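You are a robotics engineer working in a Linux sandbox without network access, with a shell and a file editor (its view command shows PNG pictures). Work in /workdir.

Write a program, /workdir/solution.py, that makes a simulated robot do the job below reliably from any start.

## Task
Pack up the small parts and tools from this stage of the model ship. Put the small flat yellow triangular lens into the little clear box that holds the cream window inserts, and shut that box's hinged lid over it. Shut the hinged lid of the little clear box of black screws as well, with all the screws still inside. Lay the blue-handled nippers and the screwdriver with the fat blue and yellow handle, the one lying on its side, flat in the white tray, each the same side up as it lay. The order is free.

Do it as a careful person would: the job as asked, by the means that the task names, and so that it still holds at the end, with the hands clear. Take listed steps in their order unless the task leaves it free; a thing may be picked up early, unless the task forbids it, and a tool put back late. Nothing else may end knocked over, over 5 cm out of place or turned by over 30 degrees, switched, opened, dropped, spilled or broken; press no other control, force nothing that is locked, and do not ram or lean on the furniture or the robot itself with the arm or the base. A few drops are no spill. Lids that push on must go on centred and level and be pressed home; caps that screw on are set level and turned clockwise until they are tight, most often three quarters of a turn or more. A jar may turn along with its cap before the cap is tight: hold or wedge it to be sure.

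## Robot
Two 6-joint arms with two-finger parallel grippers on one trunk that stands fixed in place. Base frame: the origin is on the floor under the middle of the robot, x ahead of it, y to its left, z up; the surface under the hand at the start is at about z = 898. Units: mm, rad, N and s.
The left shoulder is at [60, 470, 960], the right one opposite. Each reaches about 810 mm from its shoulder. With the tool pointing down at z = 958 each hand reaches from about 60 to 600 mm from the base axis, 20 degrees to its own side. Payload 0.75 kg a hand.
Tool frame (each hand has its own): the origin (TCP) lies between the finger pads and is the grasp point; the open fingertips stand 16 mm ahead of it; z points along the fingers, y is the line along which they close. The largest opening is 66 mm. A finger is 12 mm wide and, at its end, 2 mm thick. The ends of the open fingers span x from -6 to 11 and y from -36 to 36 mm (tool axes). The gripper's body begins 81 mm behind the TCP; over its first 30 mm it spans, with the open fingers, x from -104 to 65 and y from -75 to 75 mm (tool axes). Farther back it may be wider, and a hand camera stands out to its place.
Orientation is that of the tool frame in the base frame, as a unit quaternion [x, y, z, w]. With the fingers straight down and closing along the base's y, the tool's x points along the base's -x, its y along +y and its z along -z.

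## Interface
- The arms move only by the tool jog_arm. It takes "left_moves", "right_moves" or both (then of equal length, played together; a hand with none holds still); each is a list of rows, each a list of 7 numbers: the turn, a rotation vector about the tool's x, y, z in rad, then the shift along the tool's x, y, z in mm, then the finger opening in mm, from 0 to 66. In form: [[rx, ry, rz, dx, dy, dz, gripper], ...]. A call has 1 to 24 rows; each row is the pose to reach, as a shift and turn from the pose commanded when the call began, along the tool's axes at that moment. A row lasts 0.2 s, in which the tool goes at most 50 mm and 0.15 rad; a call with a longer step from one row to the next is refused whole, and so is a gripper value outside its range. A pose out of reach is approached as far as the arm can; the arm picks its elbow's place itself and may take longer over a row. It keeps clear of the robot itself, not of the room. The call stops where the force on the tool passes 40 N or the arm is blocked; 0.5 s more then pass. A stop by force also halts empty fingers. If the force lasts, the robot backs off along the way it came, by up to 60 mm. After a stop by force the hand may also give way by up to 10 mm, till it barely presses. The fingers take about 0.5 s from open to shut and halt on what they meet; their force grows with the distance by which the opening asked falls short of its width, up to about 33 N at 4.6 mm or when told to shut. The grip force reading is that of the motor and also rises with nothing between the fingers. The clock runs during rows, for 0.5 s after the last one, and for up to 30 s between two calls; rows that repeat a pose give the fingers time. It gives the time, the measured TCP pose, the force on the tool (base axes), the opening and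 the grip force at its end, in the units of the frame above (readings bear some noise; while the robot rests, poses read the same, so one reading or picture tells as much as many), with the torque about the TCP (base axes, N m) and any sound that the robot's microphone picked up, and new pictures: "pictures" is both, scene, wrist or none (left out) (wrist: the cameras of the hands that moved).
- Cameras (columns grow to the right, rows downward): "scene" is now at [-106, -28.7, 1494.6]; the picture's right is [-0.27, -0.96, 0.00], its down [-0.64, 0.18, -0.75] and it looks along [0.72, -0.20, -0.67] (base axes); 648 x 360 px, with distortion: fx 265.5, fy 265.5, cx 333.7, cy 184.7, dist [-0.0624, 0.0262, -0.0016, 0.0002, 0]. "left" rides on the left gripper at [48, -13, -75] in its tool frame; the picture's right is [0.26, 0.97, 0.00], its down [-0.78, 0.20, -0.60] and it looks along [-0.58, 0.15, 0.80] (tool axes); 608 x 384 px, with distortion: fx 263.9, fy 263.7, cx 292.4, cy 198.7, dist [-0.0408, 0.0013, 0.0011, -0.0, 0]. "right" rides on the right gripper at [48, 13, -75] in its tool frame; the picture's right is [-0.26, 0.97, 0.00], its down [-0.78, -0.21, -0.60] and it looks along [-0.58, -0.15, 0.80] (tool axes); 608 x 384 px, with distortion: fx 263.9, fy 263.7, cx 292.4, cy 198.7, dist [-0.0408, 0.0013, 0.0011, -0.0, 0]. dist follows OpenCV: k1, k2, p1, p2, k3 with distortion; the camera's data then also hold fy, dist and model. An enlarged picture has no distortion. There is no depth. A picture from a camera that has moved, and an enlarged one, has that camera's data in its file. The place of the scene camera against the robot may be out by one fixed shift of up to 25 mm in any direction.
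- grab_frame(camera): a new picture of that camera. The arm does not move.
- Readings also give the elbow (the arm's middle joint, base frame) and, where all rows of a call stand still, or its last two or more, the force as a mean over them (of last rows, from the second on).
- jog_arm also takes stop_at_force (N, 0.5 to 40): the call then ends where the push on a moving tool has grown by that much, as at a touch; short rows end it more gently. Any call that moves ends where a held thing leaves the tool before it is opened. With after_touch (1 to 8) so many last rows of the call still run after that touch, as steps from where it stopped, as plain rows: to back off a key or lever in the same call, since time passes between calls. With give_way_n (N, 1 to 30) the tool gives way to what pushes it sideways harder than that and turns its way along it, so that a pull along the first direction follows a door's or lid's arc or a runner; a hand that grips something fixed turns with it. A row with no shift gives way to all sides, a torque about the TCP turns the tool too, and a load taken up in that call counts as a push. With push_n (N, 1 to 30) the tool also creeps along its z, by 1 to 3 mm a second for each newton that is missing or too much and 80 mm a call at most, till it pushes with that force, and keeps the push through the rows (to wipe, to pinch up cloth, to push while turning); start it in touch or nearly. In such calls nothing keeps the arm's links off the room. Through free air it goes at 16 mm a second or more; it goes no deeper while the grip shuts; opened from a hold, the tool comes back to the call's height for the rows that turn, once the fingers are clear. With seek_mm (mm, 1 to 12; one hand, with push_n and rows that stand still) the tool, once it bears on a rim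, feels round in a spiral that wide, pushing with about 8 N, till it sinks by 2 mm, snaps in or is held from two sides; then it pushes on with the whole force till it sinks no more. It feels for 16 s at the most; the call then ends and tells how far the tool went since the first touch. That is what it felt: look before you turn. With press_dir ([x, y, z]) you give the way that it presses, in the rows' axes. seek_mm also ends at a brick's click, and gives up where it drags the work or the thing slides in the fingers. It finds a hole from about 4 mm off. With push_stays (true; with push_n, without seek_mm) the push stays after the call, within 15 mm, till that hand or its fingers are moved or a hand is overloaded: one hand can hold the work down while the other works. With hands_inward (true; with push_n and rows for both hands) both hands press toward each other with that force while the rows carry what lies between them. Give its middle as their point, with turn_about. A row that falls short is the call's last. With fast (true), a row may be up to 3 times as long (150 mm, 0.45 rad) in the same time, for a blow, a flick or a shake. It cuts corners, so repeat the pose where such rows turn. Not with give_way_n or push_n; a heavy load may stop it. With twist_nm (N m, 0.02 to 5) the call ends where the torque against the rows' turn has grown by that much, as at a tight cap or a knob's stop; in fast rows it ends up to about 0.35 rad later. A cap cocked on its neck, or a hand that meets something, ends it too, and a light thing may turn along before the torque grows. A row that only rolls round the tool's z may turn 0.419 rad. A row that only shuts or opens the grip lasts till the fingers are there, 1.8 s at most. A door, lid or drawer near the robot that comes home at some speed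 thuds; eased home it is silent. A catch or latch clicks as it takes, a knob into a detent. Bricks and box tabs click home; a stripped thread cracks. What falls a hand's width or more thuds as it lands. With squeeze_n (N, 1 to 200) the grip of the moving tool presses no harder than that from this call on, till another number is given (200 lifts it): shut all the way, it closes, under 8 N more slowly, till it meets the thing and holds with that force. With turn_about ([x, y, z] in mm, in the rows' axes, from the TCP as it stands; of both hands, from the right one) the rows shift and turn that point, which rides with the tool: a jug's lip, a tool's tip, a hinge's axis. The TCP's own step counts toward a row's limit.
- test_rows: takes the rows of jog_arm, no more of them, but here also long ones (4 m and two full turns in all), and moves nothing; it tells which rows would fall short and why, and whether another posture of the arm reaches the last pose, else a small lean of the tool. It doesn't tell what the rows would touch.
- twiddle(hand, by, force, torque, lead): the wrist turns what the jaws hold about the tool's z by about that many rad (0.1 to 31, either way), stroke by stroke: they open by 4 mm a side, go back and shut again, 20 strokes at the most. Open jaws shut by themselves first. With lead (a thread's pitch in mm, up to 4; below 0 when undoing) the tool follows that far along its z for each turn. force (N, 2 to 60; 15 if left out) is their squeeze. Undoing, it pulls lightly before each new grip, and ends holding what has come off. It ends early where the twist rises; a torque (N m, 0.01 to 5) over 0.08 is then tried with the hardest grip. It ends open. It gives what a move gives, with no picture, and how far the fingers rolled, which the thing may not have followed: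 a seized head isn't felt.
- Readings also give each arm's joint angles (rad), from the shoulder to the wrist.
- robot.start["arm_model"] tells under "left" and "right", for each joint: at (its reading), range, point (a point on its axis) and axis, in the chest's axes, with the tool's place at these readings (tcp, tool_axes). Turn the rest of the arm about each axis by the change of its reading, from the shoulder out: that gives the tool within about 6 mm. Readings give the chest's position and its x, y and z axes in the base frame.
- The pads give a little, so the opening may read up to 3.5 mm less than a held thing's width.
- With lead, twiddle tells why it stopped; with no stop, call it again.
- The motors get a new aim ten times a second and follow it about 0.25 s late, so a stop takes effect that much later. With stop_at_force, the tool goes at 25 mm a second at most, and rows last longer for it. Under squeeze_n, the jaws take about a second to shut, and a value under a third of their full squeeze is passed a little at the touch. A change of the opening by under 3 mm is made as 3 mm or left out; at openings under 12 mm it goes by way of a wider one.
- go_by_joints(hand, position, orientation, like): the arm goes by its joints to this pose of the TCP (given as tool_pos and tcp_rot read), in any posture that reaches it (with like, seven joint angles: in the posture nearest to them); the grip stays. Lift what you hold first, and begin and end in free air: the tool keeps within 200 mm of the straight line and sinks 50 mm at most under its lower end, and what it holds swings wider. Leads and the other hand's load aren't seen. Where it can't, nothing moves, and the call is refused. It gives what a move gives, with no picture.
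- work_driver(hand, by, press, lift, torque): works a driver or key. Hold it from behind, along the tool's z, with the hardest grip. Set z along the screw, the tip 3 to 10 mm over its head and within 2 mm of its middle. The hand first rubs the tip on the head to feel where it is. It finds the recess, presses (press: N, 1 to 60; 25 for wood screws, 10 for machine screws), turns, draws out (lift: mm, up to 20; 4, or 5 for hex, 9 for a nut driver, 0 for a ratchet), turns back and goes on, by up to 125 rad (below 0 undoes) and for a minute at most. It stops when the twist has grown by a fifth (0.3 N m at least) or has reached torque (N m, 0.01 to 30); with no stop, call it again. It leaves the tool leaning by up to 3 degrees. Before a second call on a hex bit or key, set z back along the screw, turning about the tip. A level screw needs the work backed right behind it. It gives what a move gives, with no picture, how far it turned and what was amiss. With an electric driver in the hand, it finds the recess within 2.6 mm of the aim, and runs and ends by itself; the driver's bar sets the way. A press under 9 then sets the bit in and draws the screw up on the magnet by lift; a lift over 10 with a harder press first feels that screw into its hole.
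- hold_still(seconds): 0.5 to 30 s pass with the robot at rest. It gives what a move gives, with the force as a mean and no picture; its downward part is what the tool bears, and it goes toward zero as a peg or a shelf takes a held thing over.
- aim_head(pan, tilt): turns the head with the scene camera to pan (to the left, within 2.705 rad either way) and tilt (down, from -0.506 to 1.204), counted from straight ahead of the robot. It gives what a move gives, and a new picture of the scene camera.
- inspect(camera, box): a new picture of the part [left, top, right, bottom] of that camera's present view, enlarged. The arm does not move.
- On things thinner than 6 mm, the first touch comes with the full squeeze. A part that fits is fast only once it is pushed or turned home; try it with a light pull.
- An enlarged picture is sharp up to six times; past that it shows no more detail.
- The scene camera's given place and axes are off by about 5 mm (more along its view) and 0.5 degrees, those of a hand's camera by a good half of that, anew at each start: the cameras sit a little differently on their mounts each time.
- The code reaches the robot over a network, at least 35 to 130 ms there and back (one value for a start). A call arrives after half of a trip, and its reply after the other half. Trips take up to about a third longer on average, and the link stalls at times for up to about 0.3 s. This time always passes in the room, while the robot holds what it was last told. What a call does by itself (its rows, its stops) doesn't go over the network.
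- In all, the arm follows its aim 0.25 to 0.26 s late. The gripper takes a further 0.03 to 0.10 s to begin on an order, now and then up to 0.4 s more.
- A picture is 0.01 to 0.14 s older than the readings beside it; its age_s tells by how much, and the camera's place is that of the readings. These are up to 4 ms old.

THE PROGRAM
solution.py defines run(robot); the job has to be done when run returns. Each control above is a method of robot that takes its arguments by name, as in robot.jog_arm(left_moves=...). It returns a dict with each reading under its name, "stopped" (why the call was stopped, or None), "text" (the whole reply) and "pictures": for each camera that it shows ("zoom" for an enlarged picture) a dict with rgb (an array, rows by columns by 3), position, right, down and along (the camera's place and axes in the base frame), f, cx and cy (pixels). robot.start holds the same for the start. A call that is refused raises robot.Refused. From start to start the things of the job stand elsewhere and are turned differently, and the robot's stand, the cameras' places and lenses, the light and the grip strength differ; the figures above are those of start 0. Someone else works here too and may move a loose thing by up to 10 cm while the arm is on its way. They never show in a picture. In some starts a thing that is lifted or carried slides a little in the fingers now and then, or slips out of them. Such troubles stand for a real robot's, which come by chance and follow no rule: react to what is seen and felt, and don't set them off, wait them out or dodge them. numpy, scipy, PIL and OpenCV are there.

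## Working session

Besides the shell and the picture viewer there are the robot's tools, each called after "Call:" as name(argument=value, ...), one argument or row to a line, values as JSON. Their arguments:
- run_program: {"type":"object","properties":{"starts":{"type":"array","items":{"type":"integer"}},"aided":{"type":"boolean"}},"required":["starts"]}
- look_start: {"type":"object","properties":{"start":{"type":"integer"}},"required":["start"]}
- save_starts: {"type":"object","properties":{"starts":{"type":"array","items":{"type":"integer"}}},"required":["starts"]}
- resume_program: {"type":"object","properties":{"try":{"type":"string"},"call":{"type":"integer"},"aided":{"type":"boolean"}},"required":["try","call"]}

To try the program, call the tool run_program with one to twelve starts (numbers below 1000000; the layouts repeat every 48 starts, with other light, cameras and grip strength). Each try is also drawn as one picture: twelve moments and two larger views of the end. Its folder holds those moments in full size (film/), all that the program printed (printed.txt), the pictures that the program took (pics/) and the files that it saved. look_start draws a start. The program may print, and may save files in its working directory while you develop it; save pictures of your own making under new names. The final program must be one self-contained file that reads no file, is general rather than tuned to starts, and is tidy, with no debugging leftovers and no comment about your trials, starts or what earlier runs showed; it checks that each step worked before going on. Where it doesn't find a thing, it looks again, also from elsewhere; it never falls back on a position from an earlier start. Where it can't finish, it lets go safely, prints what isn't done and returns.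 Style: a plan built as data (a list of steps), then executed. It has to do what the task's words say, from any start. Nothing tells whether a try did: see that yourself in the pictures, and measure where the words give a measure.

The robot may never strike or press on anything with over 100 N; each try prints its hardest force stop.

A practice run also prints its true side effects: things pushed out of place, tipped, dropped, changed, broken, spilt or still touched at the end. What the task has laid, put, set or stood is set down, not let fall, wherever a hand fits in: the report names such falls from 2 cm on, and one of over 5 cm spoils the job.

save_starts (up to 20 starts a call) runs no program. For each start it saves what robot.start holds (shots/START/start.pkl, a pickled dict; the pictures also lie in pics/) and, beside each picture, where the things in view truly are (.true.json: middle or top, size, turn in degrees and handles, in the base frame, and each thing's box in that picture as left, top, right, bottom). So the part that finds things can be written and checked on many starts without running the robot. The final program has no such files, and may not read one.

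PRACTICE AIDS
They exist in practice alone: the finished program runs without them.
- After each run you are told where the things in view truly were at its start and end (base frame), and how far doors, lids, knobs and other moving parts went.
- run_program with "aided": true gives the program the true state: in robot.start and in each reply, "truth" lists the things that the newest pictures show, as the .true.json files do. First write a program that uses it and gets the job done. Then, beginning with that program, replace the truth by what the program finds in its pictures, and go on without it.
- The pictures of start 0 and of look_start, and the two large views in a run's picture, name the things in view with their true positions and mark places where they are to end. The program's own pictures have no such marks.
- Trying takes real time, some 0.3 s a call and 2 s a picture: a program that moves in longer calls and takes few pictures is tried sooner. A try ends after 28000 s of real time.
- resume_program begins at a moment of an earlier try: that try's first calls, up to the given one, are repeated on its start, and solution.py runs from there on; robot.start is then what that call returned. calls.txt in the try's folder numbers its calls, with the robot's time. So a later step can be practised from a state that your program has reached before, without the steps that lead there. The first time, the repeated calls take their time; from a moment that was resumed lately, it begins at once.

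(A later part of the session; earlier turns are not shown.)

Call:
run_program(
  starts=[113,116,118,121,124,125,127,128,129,131],
)

```text
start 113: the program ran to its end; ended at 378 s after 221 calls; force stops 0; side effects: none; picture: runs/029_start113/film.png
truly, at the start (base frame, mm): yellow lens middle [453.0, 48.0, 898.0], turned 141.0 degrees; window box middle [343.0, 117.0, 905.0], turned 18.0 degrees; window box lid middle [331.0, 154.0, 939.0], turned to 105.0 degrees (shut 0.0, open 150.0); screw box lid middle [427.0, -110.0, 938.0], turned to 105.0 degrees (shut 0.0, open 178.0); sprue nippers middle [497.0, -94.0, 901.0], turned -98.0 degrees; parts tray top [430.0, -260.0, 900.0], turned 0.0 degrees; cross-head screwdriver middle [321.0, -170.0, 910.0], turned -17.0 degrees; window insert middle [325.0, 126.0, 903.0], turned 151.0 degrees; window insert middle [329.0, 111.0, 903.0], turned 122.0 degrees; window insert middle [335.0, 99.0, 903.0], turned -174.0 degrees; window insert middle [340.0, 132.0, 903.0], turned 157.0 degrees; window insert middle [344.0, 116.0, 903.0], turned 107.0 degrees; window insert middle [349.0, 104.0, 903.0], turned -167.0 degrees; screw box middle [390.0, -110.0, 905.0], turned -90.0 degrees; window insert middle [352.0, 135.0, 903.0], turned -168.0 degrees; window insert middle [358.0, 120.0, 903.0], turned 146.0 degrees
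truly, at the end (base frame, mm): yellow lens middle [342.0, 122.0, 905.0], turned 104.0 degrees; window box middle [343.0, 114.0, 905.0], turned 18.0 degrees; window box lid middle [343.0, 114.0, 916.0], turned to -0.0 degrees (shut 0.0, open 150.0); screw box lid middle [388.0, -110.0, 917.0], turned to -0.0 degrees (shut 0.0, open 178.0); sprue nippers middle [430.0, -280.0, 905.0], turned 180.0 degrees; parts tray top [430.0, -260.0, 900.0], turned 0.0 degrees; cross-head screwdriver middle [426.0, -263.0, 914.0], turned -7.0 degrees; bridge deck middle [348.0, 613.0, 907.0], turned -90.0 degrees; parts tray middle [430.0, -260.0, 907.0], turned 0.0 degrees; nipper handle middle [421.0, -234.0, 905.0], turned to -0.0 degrees (shut 0.0, open 16.0); window insert middle [325.0, 124.0, 903.0], turned 151.0 degrees; window insert middle [340.0, 129.0, 903.0], turned 157.0 degrees; window insert middle [353.0, 132.0, 903.0], turned -168.0 degrees; pipette middle [543.0, 408.0, 905.0], turned 8.0 degrees; window insert middle [329.0, 108.0, 903.0], turned 122.0 degrees; window insert middle [344.0, 113.0, 903.0], turned 107.0 degrees
truly, parts that move: window box lid turns from 0 (shut) to 150 (open) degrees: 105 at the start, -0 to 105 on the way, -0 at the end; screw box lid turns from 0 (shut) to 178 (open) degrees: 105 at the start, -0 to 105 on the way, -0 at the end; nipper handle turns from 0 (shut) to 16 (open) degrees: -0 at the start, -0 to -0 on the way, -0 at the end; tweezers leg turns from 0 (shut) to 5 (open) degrees: -0 at the start, -0 to -0 on the way, -0 at the end; work light key slides from 0 (shut) to 1 (open) mm: -0 at the start, -0 to -0 on the way, -0 at the end

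start 116: the program ran to its end; ended at 408 s after 238 calls; force stops 0; side effects: none; picture: runs/029_start116/film.png
truly, at the start (base frame, mm): yellow lens middle [515.0, 177.0, 898.0], turned 48.0 degrees; window box middle [377.0, 145.0, 905.0], turned -79.0 degrees; window box lid middle [415.0, 152.0, 939.0], turned to 105.0 degrees (shut 0.0, open 150.0); screw box lid middle [477.0, 40.0, 938.0], turned to 105.0 degrees (shut 0.0, open 178.0); sprue nippers middle [537.0, 48.0, 901.0], turned -75.0 degrees; parts tray top [480.0, -110.0, 900.0], turned 0.0 degrees; cross-head screwdriver middle [371.0, -20.0, 910.0], turned -17.0 degrees; window insert middle [361.0, 155.0, 903.0], turned 89.0 degrees; window insert middle [373.0, 160.0, 903.0], turned 24.0 degrees; window insert middle [389.0, 161.0, 903.0], turned 53.0 degrees; window insert middle [363.0, 141.0, 903.0], turned 95.0 degrees; window insert middle [376.0, 144.0, 903.0], turned 10.0 degrees; window insert middle [392.0, 146.0, 903.0], turned 59.0 degrees; window insert middle [367.0, 128.0, 903.0], turned 44.0 degrees; window insert middle [378.0, 130.0, 903.0], turned 48.0 degrees; window insert middle [394.0, 133.0, 903.0], turned 95.0 degrees
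truly, at the end (base frame, mm): yellow lens middle [369.0, 148.0, 905.0], turned 63.0 degrees; window box middle [375.0, 144.0, 905.0], turned -79.0 degrees; window box lid middle [375.0, 144.0, 916.0], turned to -0.0 degrees (shut 0.0, open 150.0); screw box lid middle [437.0, 41.0, 917.0], turned to -0.0 degrees (shut 0.0, open 178.0); sprue nippers middle [482.0, -130.0, 905.0], turned 178.0 degrees; parts tray top [480.0, -110.0, 900.0], turned 0.0 degrees; cross-head screwdriver middle [479.0, -112.0, 914.0], turned -8.0 degrees; metal ship frame middle [385.0, -630.0, 903.0], turned -90.0 degrees; window insert middle [359.0, 155.0, 903.0], turned 89.0 degrees; window insert middle [371.0, 159.0, 903.0], turned 24.0 degrees; window insert middle [387.0, 161.0, 903.0], turned 53.0 degrees; window insert middle [362.0, 140.0, 903.0], turned 95.0 degrees; window insert middle [374.0, 144.0, 903.0], turned 10.0 degrees; window insert middle [391.0, 146.0, 903.0], turned 60.0 degrees; window insert middle [366.0, 128.0, 903.0], turned 44.0 degrees; window insert middle [377.0, 129.0, 903.0], turned 48.0 degrees
truly, parts that move: window box lid turns from 0 (shut) to 150 (open) degrees: 105 at the start, -0 to 105 on the way, -0 at the end; screw box lid turns from 0 (shut) to 178 (open) degrees: 105 at the start, -0 to 105 on the way, -0 at the end; nipper handle turns from 0 (shut) to 16 (open) degrees: -0 at the start, -0 to -0 on the way, -0 at the end; tweezers leg turns from 0 (shut) to 5 (open) degrees: -0 at the start, -0 to -0 on the way, -0 at the end

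start 118: the program ran to its end; ended at 441 s after 257 calls; force stops 0; side effects: none; picture: runs/029_start118/film.png
truly, at the start (base frame, mm): yellow lens middle [494.0, 10.0, 898.0], turned -98.0 degrees; window box middle [372.0, 153.0, 905.0], turned -68.0 degrees; window box lid middle [408.0, 167.0, 939.0], turned to 105.0 degrees (shut 0.0, open 150.0); screw box lid middle [477.0, -60.0, 938.0], turned to 105.0 degrees (shut 0.0, open 178.0); sprue nippers middle [560.0, -80.0, 902.0], turned -90.0 degrees; parts tray top [480.0, -210.0, 900.0], turned 0.0 degrees; cross-head screwdriver middle [371.0, -120.0, 910.0], turned -17.0 degrees; window insert middle [365.0, 135.0, 903.0], turned 56.0 degrees; window insert middle [359.0, 146.0, 903.0], turned 107.0 degrees; window insert middle [354.0, 160.0, 903.0], turned 100.0 degrees; window insert middle [376.0, 138.0, 903.0], turned 60.0 degrees; window insert middle [371.0, 152.0, 903.0], turned 21.0 degrees; window insert middle [365.0, 167.0, 903.0], turned 35.0 degrees; window insert middle [390.0, 145.0, 903.0], turned 106.0 degrees; window insert middle [387.0, 157.0, 903.0], turned 71.0 degrees; window insert middle [380.0, 171.0, 903.0], turned 64.0 degrees
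truly, at the end (base frame, mm): yellow lens middle [366.0, 153.0, 905.0], turned -52.0 degrees; window box middle [369.0, 151.0, 905.0], turned -67.0 degrees; window box lid middle [370.0, 151.0, 916.0], turned to -0.0 degrees (shut 0.0, open 150.0); screw box lid middle [438.0, -61.0, 917.0], turned to -0.0 degrees (shut 0.0, open 178.0); sprue nippers middle [476.0, -230.0, 905.0], turned -179.0 degrees; parts tray top [479.0, -212.0, 900.0], turned 0.0 degrees; cross-head screwdriver middle [472.0, -213.0, 914.0], turned -6.0 degrees; bridge deck middle [398.0, 663.0, 907.0], turned -90.0 degrees; window insert middle [363.0, 164.0, 903.0], turned 36.0 degrees; window insert middle [352.0, 158.0, 903.0], turned 100.0 degrees; window insert middle [378.0, 169.0, 903.0], turned 65.0 degrees; window insert middle [357.0, 144.0, 903.0], turned 107.0 degrees; window insert middle [369.0, 150.0, 903.0], turned 21.0 degrees; window insert middle [385.0, 155.0, 903.0], turned 71.0 degrees; window insert middle [364.0, 132.0, 903.0], turned 56.0 degrees; window insert middle [375.0, 136.0, 903.0], turned 60.0 degrees
truly, parts that move: window box lid turns from 0 (shut) to 150 (open) degrees: 105 at the start, -0 to 105 on the way, -0 at the end; screw box lid turns from 0 (shut) to 178 (open) degrees: 105 at the start, -0 to 105 on the way, -0 at the end; nipper handle turns from 0 (shut) to 16 (open) degrees: -0 at the start, -0 to -0 on the way, -0 at the end; tweezers leg turns from 0 (shut) to 5 (open) degrees: -0 at the start, -0 to -0 on the way, -0 at the end
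put the lens in the box of inserts: the fingers missed the yellow lens

start 121: the program ran to its end; ended at 411 s after 228 calls; force stops 0; side effects: none; picture: runs/029_start121/film.png
truly, at the start (base frame, mm): window box middle [460.0, 45.0, 905.0], turned 19.0 degrees; window box lid middle [448.0, 81.0, 939.0], turned to 105.0 degrees (shut 0.0, open 150.0); screw box lid middle [527.0, -110.0, 938.0], turned to 105.0 degrees (shut 0.0, open 178.0); sprue nippers middle [610.0, -130.0, 902.0], turned -90.0 degrees; parts tray top [530.0, -260.0, 900.0], turned 0.0 degrees; cross-head screwdriver middle [421.0, -170.0, 910.0], turned -17.0 degrees; water bottle middle [450.0, 810.0, 976.0], turned -90.0 degrees; bridge deck middle [448.0, 613.0, 907.0], turned -90.0 degrees; screw box middle [490.0, -110.0, 905.0], turned -90.0 degrees; rinsing glass middle [590.0, 810.0, 938.0], turned -90.0 degrees; nipper handle middle [565.0, -139.0, 901.0], turned to -0.0 degrees (shut 0.0, open 16.0); parts tray middle [530.0, -260.0, 907.0], turned 0.0 degrees; white charging plug middle [626.0, 469.0, 900.0], turned 180.0 degrees; small camera middle [707.0, 544.0, 922.0], turned -148.0 degrees; paint drawer middle [507.0, 770.0, 698.0], slid to 0.0 (shut 0.0, open 330.0); pipette middle [643.0, 408.0, 905.0], turned 8.0 degrees
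truly, at the end (base frame, mm): yellow lens middle [465.0, 40.0, 905.0], turned -143.0 degrees; window box middle [460.0, 44.0, 905.0], turned 19.0 degrees; window box lid middle [460.0, 44.0, 916.0], turned to -0.0 degrees (shut 0.0, open 150.0); screw box lid middle [485.0, -112.0, 917.0], turned to -0.0 degrees (shut 0.0, open 178.0); sprue nippers middle [527.0, -281.0, 905.0], turned -179.0 degrees; parts tray top [528.0, -264.0, 900.0], turned 0.0 degrees; cross-head screwdriver middle [522.0, -263.0, 914.0], turned -6.0 degrees; bridge deck middle [448.0, 613.0, 907.0], turned -90.0 degrees; parts tray middle [528.0, -264.0, 907.0], turned 0.0 degrees; nipper handle middle [517.0, -235.0, 905.0], turned to -0.0 degrees (shut 0.0, open 16.0)
truly, parts that move: window box lid turns from 0 (shut) to 150 (open) degrees: 105 at the start, -0 to 105 on the way, -0 at the end; screw box lid turns from 0 (shut) to 178 (open) degrees: 105 at the start, -0 to 105 on the way, -0 at the end; nipper handle turns from 0 (shut) to 16 (open) degrees: -0 at the start, -0 to -0 on the way, -0 at the end; paint drawer slides from 0 (shut) to 330 (open) mm: 0 at the start, 0 to 0 on the way, 0 at the end; tweezers leg turns from 0 (shut) to 5 (open) degrees: -0 at the start, -0 to -0 on the way, -0 at the end; work light dimmer key slides from 0 (shut) to 1 (open) mm: -0 at the start, -0 to -0 on the way, -0 at the end; work light key slides from 0 (shut) to 1 (open) mm: -0 at the start, -0 to -0 on the way, -0 at the end

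start 124: the program ran to its end; ended at 440 s after 274 calls; force stops 0; side effects: none; picture: runs/029_start124/film.png
truly, at the start (base frame, mm): yellow lens middle [398.0, 251.0, 898.0], turned -95.0 degrees; window box middle [350.0, 136.0, 905.0], turned 112.0 degrees; window box lid middle [314.0, 122.0, 939.0], turned to 105.0 degrees (shut 0.0, open 150.0); screw box lid middle [427.0, -10.0, 938.0], turned to 105.0 degrees (shut 0.0, open 178.0); sprue nippers middle [494.0, 6.0, 903.0], turned 115.0 degrees; parts tray top [430.0, -160.0, 900.0], turned 0.0 degrees; cross-head screwdriver middle [321.0, -70.0, 910.0], turned -17.0 degrees; window insert middle [332.0, 144.0, 903.0], turned -74.0 degrees; window insert middle [346.0, 151.0, 903.0], turned -120.0 degrees; window insert middle [357.0, 154.0, 903.0], turned -124.0 degrees; window insert middle [335.0, 132.0, 903.0], turned -109.0 degrees; window insert middle [351.0, 137.0, 903.0], turned -159.0 degrees; window insert middle [363.0, 143.0, 903.0], turned -73.0 degrees; window insert middle [342.0, 118.0, 903.0], turned -116.0 degrees; window insert middle [357.0, 122.0, 903.0], turned -145.0 degrees; window insert middle [368.0, 129.0, 903.0], turned -80.0 degrees
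truly, at the end (base frame, mm): yellow lens middle [357.0, 127.0, 903.0], turned -113.0 degrees; window box middle [352.0, 136.0, 905.0], turned 112.0 degrees; window box lid middle [352.0, 136.0, 916.0], turned to -0.0 degrees (shut 0.0, open 150.0); screw box lid middle [386.0, -11.0, 917.0], turned to -0.0 degrees (shut 0.0, open 178.0); sprue nippers middle [429.0, -140.0, 905.0], turned 0.0 degrees; parts tray top [429.0, -162.0, 900.0], turned 0.0 degrees; cross-head screwdriver middle [434.0, -163.0, 914.0], turned -173.0 degrees; metal ship frame middle [335.0, -680.0, 903.0], turned -90.0 degrees; window insert middle [333.0, 144.0, 903.0], turned -74.0 degrees; window insert middle [348.0, 151.0, 903.0], turned -121.0 degrees; bridge deck middle [348.0, 713.0, 907.0], turned -90.0 degrees; window insert middle [358.0, 154.0, 903.0], turned -125.0 degrees; window insert middle [337.0, 132.0, 903.0], turned -110.0 degrees; window insert middle [353.0, 137.0, 903.0], turned -159.0 degrees; window insert middle [365.0, 143.0, 903.0], turned -74.0 degrees; model holder stand middle [560.0, -442.0, 930.0], turned -90.0 degrees
truly, parts that move: window box lid turns from 0 (shut) to 150 (open) degrees: 105 at the start, -0 to 105 on the way, -0 at the end; screw box lid turns from 0 (shut) to 178 (open) degrees: 105 at the start, -0 to 105 on the way, -0 at the end; nipper handle turns from 0 (shut) to 16 (open) degrees: -0 at the start, -0 to -0 on the way, -0 at the end

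start 125: the program ran to its end; ended at 442 s after 294 calls; force stops 0; side effects: none; picture: runs/029_start125/film.png
truly, at the start (base frame, mm): yellow lens middle [244.0, 115.0, 898.0], turned 55.0 degrees; window box middle [487.0, 39.0, 905.0], turned -116.0 degrees; window box lid middle [522.0, 22.0, 939.0], turned to 105.0 degrees (shut 0.0, open 150.0); screw box lid middle [427.0, -110.0, 938.0], turned to 105.0 degrees (shut 0.0, open 178.0); sprue nippers middle [499.0, -91.0, 903.0], turned 107.0 degrees; parts tray top [430.0, -260.0, 900.0], turned 0.0 degrees; cross-head screwdriver middle [321.0, -170.0, 910.0], turned -17.0 degrees; parts tray middle [430.0, -260.0, 907.0], turned 0.0 degrees; small screw middle [373.0, -126.0, 903.0], turned 139.0 degrees; small screw middle [382.0, -126.0, 903.0], turned -31.0 degrees; small screw middle [374.0, -118.0, 903.0], turned -78.0 degrees; small screw middle [381.0, -118.0, 903.0], turned 148.0 degrees; small screw middle [398.0, -118.0, 903.0], turned 116.0 degrees; small screw middle [373.0, -110.0, 903.0], turned 164.0 degrees; small screw middle [382.0, -110.0, 903.0], turned 130.0 degrees; small screw middle [390.0, -110.0, 903.0], turned -125.0 degrees
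truly, at the end (base frame, mm): yellow lens middle [478.0, 44.0, 905.0], turned 155.0 degrees; window box middle [479.0, 40.0, 905.0], turned -119.0 degrees; window box lid middle [479.0, 40.0, 916.0], turned to -0.0 degrees (shut 0.0, open 150.0); screw box lid middle [388.0, -109.0, 917.0], turned to -0.0 degrees (shut 0.0, open 178.0); sprue nippers middle [430.0, -239.0, 905.0], turned -1.0 degrees; parts tray top [430.0, -260.0, 900.0], turned 0.0 degrees; cross-head screwdriver middle [435.0, -262.0, 914.0], turned -174.0 degrees; bridge deck middle [348.0, 613.0, 907.0], turned -90.0 degrees; nipper handle middle [439.0, -285.0, 905.0], turned to -0.0 degrees (shut 0.0, open 16.0); parts tray middle [430.0, -260.0, 907.0], turned 0.0 degrees; port frame screw middle [254.0, -736.0, 913.0], turned to 0.0 degrees (shut 0.0, open 3240.0); white charging plug middle [526.0, 469.0, 900.0], turned 180.0 degrees; pipette middle [543.0, 408.0, 905.0], turned 8.0 degrees; model holder stand middle [560.0, -542.0, 930.0], turned -90.0 degrees; small screw middle [371.0, -125.0, 903.0], turned 139.0 degrees; small screw middle [380.0, -126.0, 903.0], turned -30.0 degrees
truly, parts that move: window box lid turns from 0 (shut) to 150 (open) degrees: 105 at the start, -0 to 105 on the way, -0 at the end; screw box lid turns from 0 (shut) to 178 (open) degrees: 105 at the start, -0 to 105 on the way, -0 at the end; work light key slides from 0 (shut) to 1 (open) mm: -0 at the start, -0 to -0 on the way, -0 at the end; lamp remote key slides from 0 (shut) to 1 (open) mm: -0 at the start, -0 to -0 on the way, -0 at the end; tweezers leg turns from 0 (shut) to 5 (open) degrees: -0 at the start, -0 to -0 on the way, -0 at the end; remote number 7 key slides from 0 (shut) to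 1 (open) mm: -0 at the start, -0 to -0 on the way, -0 at the end; remote number 8 key slides from 0 (shut) to 1 (open) mm: -0 at the start, -0 to -0 on the way, -0 at the end; remote number 9 key slides from 0 (shut) to 1 (open) mm: -0 at the start, -0 to -0 on the way, -0 at the end
put the lens in the box of inserts: the yellow lens isn't where it was

start 127: the program ran to its end; ended at 398 s after 257 calls; force stops 0; side effects: none; picture: runs/029_start127/film.png
truly, at the start (base frame, mm): yellow lens middle [319.0, 53.0, 898.0], turned 84.0 degrees; window box middle [311.0, -74.0, 905.0], turned 143.0 degrees; window box lid middle [288.0, -105.0, 939.0], turned to 105.0 degrees (shut 0.0, open 150.0); screw box lid middle [427.0, -110.0, 938.0], turned to 105.0 degrees (shut 0.0, open 178.0); sprue nippers middle [486.0, -99.0, 901.0], turned 60.0 degrees; parts tray top [430.0, -260.0, 900.0], turned 0.0 degrees; cross-head screwdriver middle [321.0, -170.0, 910.0], turned -17.0 degrees; parts tray middle [430.0, -260.0, 907.0], turned 0.0 degrees; white charging plug middle [526.0, 469.0, 900.0], turned 180.0 degrees; work light key middle [573.0, 443.0, 936.0], slid to -0.0 (shut 0.0, open 1.0); small screw middle [373.0, -126.0, 903.0], turned 139.0 degrees; small screw middle [382.0, -126.0, 903.0], turned -31.0 degrees; small screw middle [390.0, -126.0, 903.0], turned -60.0 degrees; bridge deck middle [348.0, 613.0, 907.0], turned -90.0 degrees; small screw middle [398.0, -126.0, 903.0], turned 60.0 degrees; small screw middle [374.0, -118.0, 903.0], turned -78.0 degrees
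truly, at the end (base frame, mm): yellow lens middle [316.0, -68.0, 906.0], turned 83.0 degrees; window box middle [313.0, -71.0, 905.0], turned 143.0 degrees; window box lid middle [312.0, -71.0, 916.0], turned to -0.0 degrees (shut 0.0, open 150.0); screw box lid middle [387.0, -109.0, 917.0], turned to -0.0 degrees (shut 0.0, open 178.0); sprue nippers middle [431.0, -239.0, 905.0], turned 0.0 degrees; parts tray top [431.0, -259.0, 900.0], turned 0.0 degrees; cross-head screwdriver middle [436.0, -261.0, 915.0], turned -174.0 degrees; bridge deck middle [348.0, 613.0, 907.0], turned -90.0 degrees; nipper handle middle [441.0, -285.0, 905.0], turned to -0.0 degrees (shut 0.0, open 16.0); parts tray middle [431.0, -259.0, 907.0], turned 0.0 degrees; white charging plug middle [526.0, 469.0, 900.0], turned 180.0 degrees; pipette middle [543.0, 408.0, 905.0], turned 8.0 degrees; model holder stand middle [560.0, -542.0, 930.0], turned -90.0 degrees; small screw middle [371.0, -125.0, 903.0], turned 140.0 degrees; small screw middle [380.0, -126.0, 903.0], turned -30.0 degrees; small screw middle [388.0, -126.0, 903.0], turned -59.0 degrees
truly, parts that move: window box lid turns from 0 (shut) to 150 (open) degrees: 105 at the start, -0 to 105 on the way, -0 at the end; screw box lid turns from 0 (shut) to 178 (open) degrees: 105 at the start, -0 to 105 on the way, -0 at the end; work light key slides from 0 (shut) to 1 (open) mm: -0 at the start, -0 to -0 on the way, -0 at the end; lamp remote key slides from 0 (shut) to 1 (open) mm: -0 at the start, -0 to -0 on the way, -0 at the end; tweezers leg turns from 0 (shut) to 5 (open) degrees: -0 at the start, -0 to -0 on the way, -0 at the end; remote number 9 key slides from 0 (shut) to 1 (open) mm: -0 at the start,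 -0 to -0 on the way, -0 at the end; remote number 8 key slides from 0 (shut) to 1 (open) mm: -0 at the start, -0 to -0 on the way, -0 at the end; remote number 7 key slides from 0 (shut) to 1 (open) mm: -0 at the start, -0 to -0 on the way, -0 at the end

start 128: the program ran to its end; ended at 450 s after 267 calls; force stops 0; side effects: none; picture: runs/029_start128/film.png
truly, at the start (base frame, mm): yellow lens middle [371.0, -19.0, 898.0], turned 55.0 degrees; window box middle [478.0, 154.0, 905.0], turned 38.0 degrees; window box lid middle [454.0, 184.0, 939.0], turned to 105.0 degrees (shut 0.0, open 150.0); screw box lid middle [477.0, -60.0, 938.0], turned to 105.0 degrees (shut 0.0, open 178.0); sprue nippers middle [560.0, -80.0, 902.0], turned -90.0 degrees; parts tray top [480.0, -210.0, 900.0], turned 0.0 degrees; cross-head screwdriver middle [371.0, -120.0, 910.0], turned -17.0 degrees; window insert middle [458.0, 157.0, 903.0], turned 170.0 degrees; screw box middle [440.0, -60.0, 905.0], turned -90.0 degrees; parts tray middle [480.0, -210.0, 907.0], turned 0.0 degrees; nipper handle middle [514.0, -89.0, 901.0], turned to -0.0 degrees (shut 0.0, open 16.0); strip of black tape middle [599.0, -211.0, 900.0], turned -90.0 degrees; tweezers middle [646.0, 80.0, 905.0], turned -21.0 degrees; tweezers leg middle [641.0, 88.0, 905.0], turned to -0.0 degrees (shut 0.0, open 5.0); phone middle [645.0, 243.0, 906.0], turned -96.0 degrees
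truly, at the end (base frame, mm): yellow lens middle [478.0, 142.0, 905.0], turned 158.0 degrees; window box middle [481.0, 151.0, 905.0], turned 38.0 degrees; window box lid middle [481.0, 152.0, 916.0], turned to -0.0 degrees (shut 0.0, open 150.0); screw box lid middle [437.0, -59.0, 917.0], turned to -0.0 degrees (shut 0.0, open 178.0); sprue nippers middle [477.0, -231.0, 905.0], turned -179.0 degrees; parts tray top [479.0, -213.0, 900.0], turned 0.0 degrees; cross-head screwdriver middle [474.0, -214.0, 914.0], turned -6.0 degrees; bridge deck middle [398.0, 663.0, 907.0], turned -90.0 degrees; parts tray middle [479.0, -213.0, 907.0], turned 0.0 degrees; metal ship frame middle [385.0, -730.0, 903.0], turned -90.0 degrees; nipper handle middle [467.0, -185.0, 905.0], turned to -0.0 degrees (shut 0.0, open 16.0); window insert middle [460.0, 155.0, 903.0], turned 170.0 degrees; window insert middle [472.0, 165.0, 903.0], turned 176.0 degrees; window insert middle [483.0, 172.0, 903.0], turned -148.0 degrees; model holder stand middle [610.0, -492.0, 930.0], turned -90.0 degrees; pipette middle [593.0, 458.0, 905.0], turned 8.0 degrees
truly, parts that move: window box lid turns from 0 (shut) to 150 (open) degrees: 105 at the start, -0 to 105 on the way, -0 at the end; screw box lid turns from 0 (shut) to 178 (open) degrees: 105 at the start, -0 to 105 on the way, -0 at the end; nipper handle turns from 0 (shut) to 16 (open) degrees: -0 at the start, -0 to -0 on the way, -0 at the end; tweezers leg turns from 0 (shut) to 5 (open) degrees: -0 at the start, -0 to -0 on the way, -0 at the end; work light key slides from 0 (shut) to 1 (open) mm: -0 at the start, -0 to -0 on the way, -0 at the end
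put the lens in the box of inserts: the yellow lens isn't where it was

start 129: the program ran to its end; ended at 509 s after 297 calls; force stops 0; side effects: none; picture: runs/029_start129/film.png
truly, at the start (base frame, mm): yellow lens middle [341.0, 4.0, 898.0], turned -126.0 degrees; window box middle [381.0, 115.0, 905.0], turned 4.0 degrees; window box lid middle [378.0, 153.0, 939.0], turned to 105.0 degrees (shut 0.0, open 150.0); screw box lid middle [477.0, -60.0, 938.0], turned to 105.0 degrees (shut 0.0, open 178.0); sprue nippers middle [457.0, 93.0, 901.0], turned 90.0 degrees; parts tray top [480.0, -210.0, 900.0], turned 0.0 degrees; cross-head screwdriver middle [371.0, -120.0, 910.0], turned -17.0 degrees; window insert middle [366.0, 112.0, 903.0], turned 108.0 degrees; window insert middle [366.0, 128.0, 903.0], turned 137.0 degrees; window insert middle [369.0, 100.0, 903.0], turned 172.0 degrees; window insert middle [382.0, 113.0, 903.0], turned 93.0 degrees; window insert middle [382.0, 130.0, 903.0], turned 143.0 degrees; window insert middle [383.0, 101.0, 903.0], turned 179.0 degrees; window insert middle [394.0, 130.0, 903.0], turned 178.0 degrees; window insert middle [396.0, 114.0, 903.0], turned 132.0 degrees; window insert middle [396.0, 103.0, 903.0], turned 128.0 degrees
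truly, at the end (base frame, mm): yellow lens middle [385.0, 110.0, 905.0], turned -157.0 degrees; window box middle [381.0, 113.0, 905.0], turned 5.0 degrees; window box lid middle [381.0, 113.0, 916.0], turned to -0.0 degrees (shut 0.0, open 150.0); screw box lid middle [436.0, -61.0, 917.0], turned to -0.0 degrees (shut 0.0, open 178.0); sprue nippers middle [477.0, -188.0, 905.0], turned -2.0 degrees; parts tray top [479.0, -211.0, 900.0], turned 0.0 degrees; cross-head screwdriver middle [479.0, -212.0, 914.0], turned -176.0 degrees; bridge deck middle [398.0, 663.0, 907.0], turned -90.0 degrees; nipper handle middle [485.0, -234.0, 905.0], turned to -0.0 degrees (shut 0.0, open 16.0); window insert middle [366.0, 127.0, 903.0], turned 137.0 degrees; window insert middle [382.0, 128.0, 903.0], turned 143.0 degrees; parts tray middle [479.0, -211.0, 907.0], turned 0.0 degrees; metal ship frame middle [385.0, -730.0, 903.0], turned -90.0 degrees; window insert middle [394.0, 128.0, 903.0], turned 178.0 degrees; window insert middle [366.0, 111.0, 903.0], turned 108.0 degrees; window insert middle [381.0, 112.0, 903.0], turned 93.0 degrees
truly, parts that move: window box lid turns from 0 (shut) to 150 (open) degrees: 105 at the start, -0 to 105 on the way, -0 at the end; screw box lid turns from 0 (shut) to 178 (open) degrees: 105 at the start, -0 to 105 on the way, -0 at the end; nipper handle turns from 0 (shut) to 16 (open) degrees: -0 at the start, -0 to -0 on the way, -0 at the end; tweezers leg turns from 0 (shut) to 5 (open) degrees: -0 at the start, -0 to -0 on the way, -0 at the end
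lay the nippers in the tray: the right hand was held up: stopped in row 9 (right hand): the held thing left the tool; the commanded pose is now the measured one

start 131: the program ran to its end; ended at 392 s after 236 calls; force stops 0; side effects: none; picture: runs/029_start131/film.png
truly, at the start (base frame, mm): yellow lens middle [249.0, 35.0, 898.0], turned -87.0 degrees; window box middle [433.0, 84.0, 905.0], turned -170.0 degrees; window box lid middle [440.0, 46.0, 939.0], turned to 105.0 degrees (shut 0.0, open 150.0); screw box lid middle [427.0, -110.0, 938.0], turned to 105.0 degrees (shut 0.0, open 178.0); sprue nippers middle [480.0, -75.0, 901.0], turned -87.0 degrees; parts tray top [430.0, -260.0, 900.0], turned 0.0 degrees; cross-head screwdriver middle [321.0, -170.0, 910.0], turned -17.0 degrees; small screw middle [374.0, -118.0, 903.0], turned -78.0 degrees; small screw middle [382.0, -126.0, 903.0], turned -31.0 degrees; small screw middle [381.0, -118.0, 903.0], turned 148.0 degrees; screw box middle [390.0, -110.0, 905.0], turned -90.0 degrees; window insert middle [417.0, 94.0, 903.0], turned -47.0 degrees; window insert middle [418.0, 83.0, 903.0], turned -43.0 degrees; nipper handle middle [435.0, -87.0, 901.0], turned to -0.0 degrees (shut 0.0, open 16.0); window insert middle [421.0, 68.0, 903.0], turned 4.0 degrees; parts tray middle [430.0, -260.0, 907.0], turned 0.0 degrees
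truly, at the end (base frame, mm): yellow lens middle [433.0, 81.0, 905.0], turned -78.0 degrees; window box middle [435.0, 85.0, 905.0], turned -170.0 degrees; window box lid middle [435.0, 84.0, 916.0], turned to -0.0 degrees (shut 0.0, open 150.0); screw box lid middle [385.0, -109.0, 917.0], turned to -0.0 degrees (shut 0.0, open 178.0); sprue nippers middle [428.0, -241.0, 905.0], turned 0.0 degrees; parts tray top [429.0, -262.0, 900.0], turned 0.0 degrees; cross-head screwdriver middle [432.0, -264.0, 914.0], turned -174.0 degrees; bridge deck middle [348.0, 613.0, 907.0], turned -90.0 degrees; nipper handle middle [438.0, -287.0, 905.0], turned to -0.0 degrees (shut 0.0, open 16.0); parts tray middle [429.0, -262.0, 907.0], turned 0.0 degrees; port frame screw middle [254.0, -736.0, 913.0], turned to 0.0 degrees (shut 0.0, open 3240.0); white charging plug middle [526.0, 469.0, 900.0], turned 180.0 degrees; pipette middle [543.0, 408.0, 905.0], turned 8.0 degrees; model holder stand middle [560.0, -542.0, 930.0], turned -90.0 degrees; small screw middle [369.0, -125.0, 903.0], turned 140.0 degrees; small screw middle [377.0, -117.0, 903.0], turned 149.0 degrees
truly, parts that move: window box lid turns from 0 (shut) to 150 (open) degrees: 105 at the start, -0 to 105 on the way, -0 at the end; screw box lid turns from 0 (shut) to 178 (open) degrees: 105 at the start, -0 to 105 on the way, -0 at the end; nipper handle turns from 0 (shut) to 16 (open) degrees: -0 at the start, -0 to -0 on the way, -0 at the end; work light key slides from 0 (shut) to 1 (open) mm: -0 at the start, -0 to -0 on the way, -0 at the end; port frame screw turns from 0 (shut) to 3240 (open) degrees: 0 at the start, 0 to 0 on the way, 0 at the end
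```

```bash
cd /workdir; cp solution.py final_029.py; ls runs/029_start129/pics | tail -8; tail -6 runs/029_start129/calls.txt; cat > t43.py <<'E'
# end views of a clean run: the first two enlarged pictures of the last survey
import sys,glob,cv2,numpy as np,os
ims=[]
for run in sorted(glob.glob(f'runs/{sys.argv[1]}_start*'),key=lambda r:int(r.split('start')[1])):
    P=sorted(glob.glob(run+'/pics/*.png')+glob.glob(run+'/pics/*.jpg')); k=len(P)
    while k and 'zoom' in P[k-1]: k-=1
    last=P[k:]
    calls=[l.split() for l in open(run+'/calls.txt') if l[0].isdigit()]; n=0
    while calls[-1-n][-1]=='inspect': n+=1
    last=P[-n:]
    for p in (last+last)[:2]:
        im=cv2.resize(cv2.imread(p),(480,266)); cv2.putText(im,run.split('_')[1],(4,16),0,0.6,(0,255,255),1); ims.append(im)
while len(ims)%4: ims.append(ims[0]*0)
cv2.imwrite('v/a.png',np.vstack([np.hstack(ims[i:i+4]) for i in range(0,len(ims),4)]))
E
python3 t43.py 029
```

```text
320_right.json
320_right.png
323_right.json
323_right.png
335_zoom.json
335_zoom.png
336_zoom.json
336_zoom.png
292 503.5 s jog_arm
293 504.7 s jog_arm
294 507.8 s jog_arm
295 508.6 s go_by_joints
296 508.7 s inspect
297 508.9 s inspect
```

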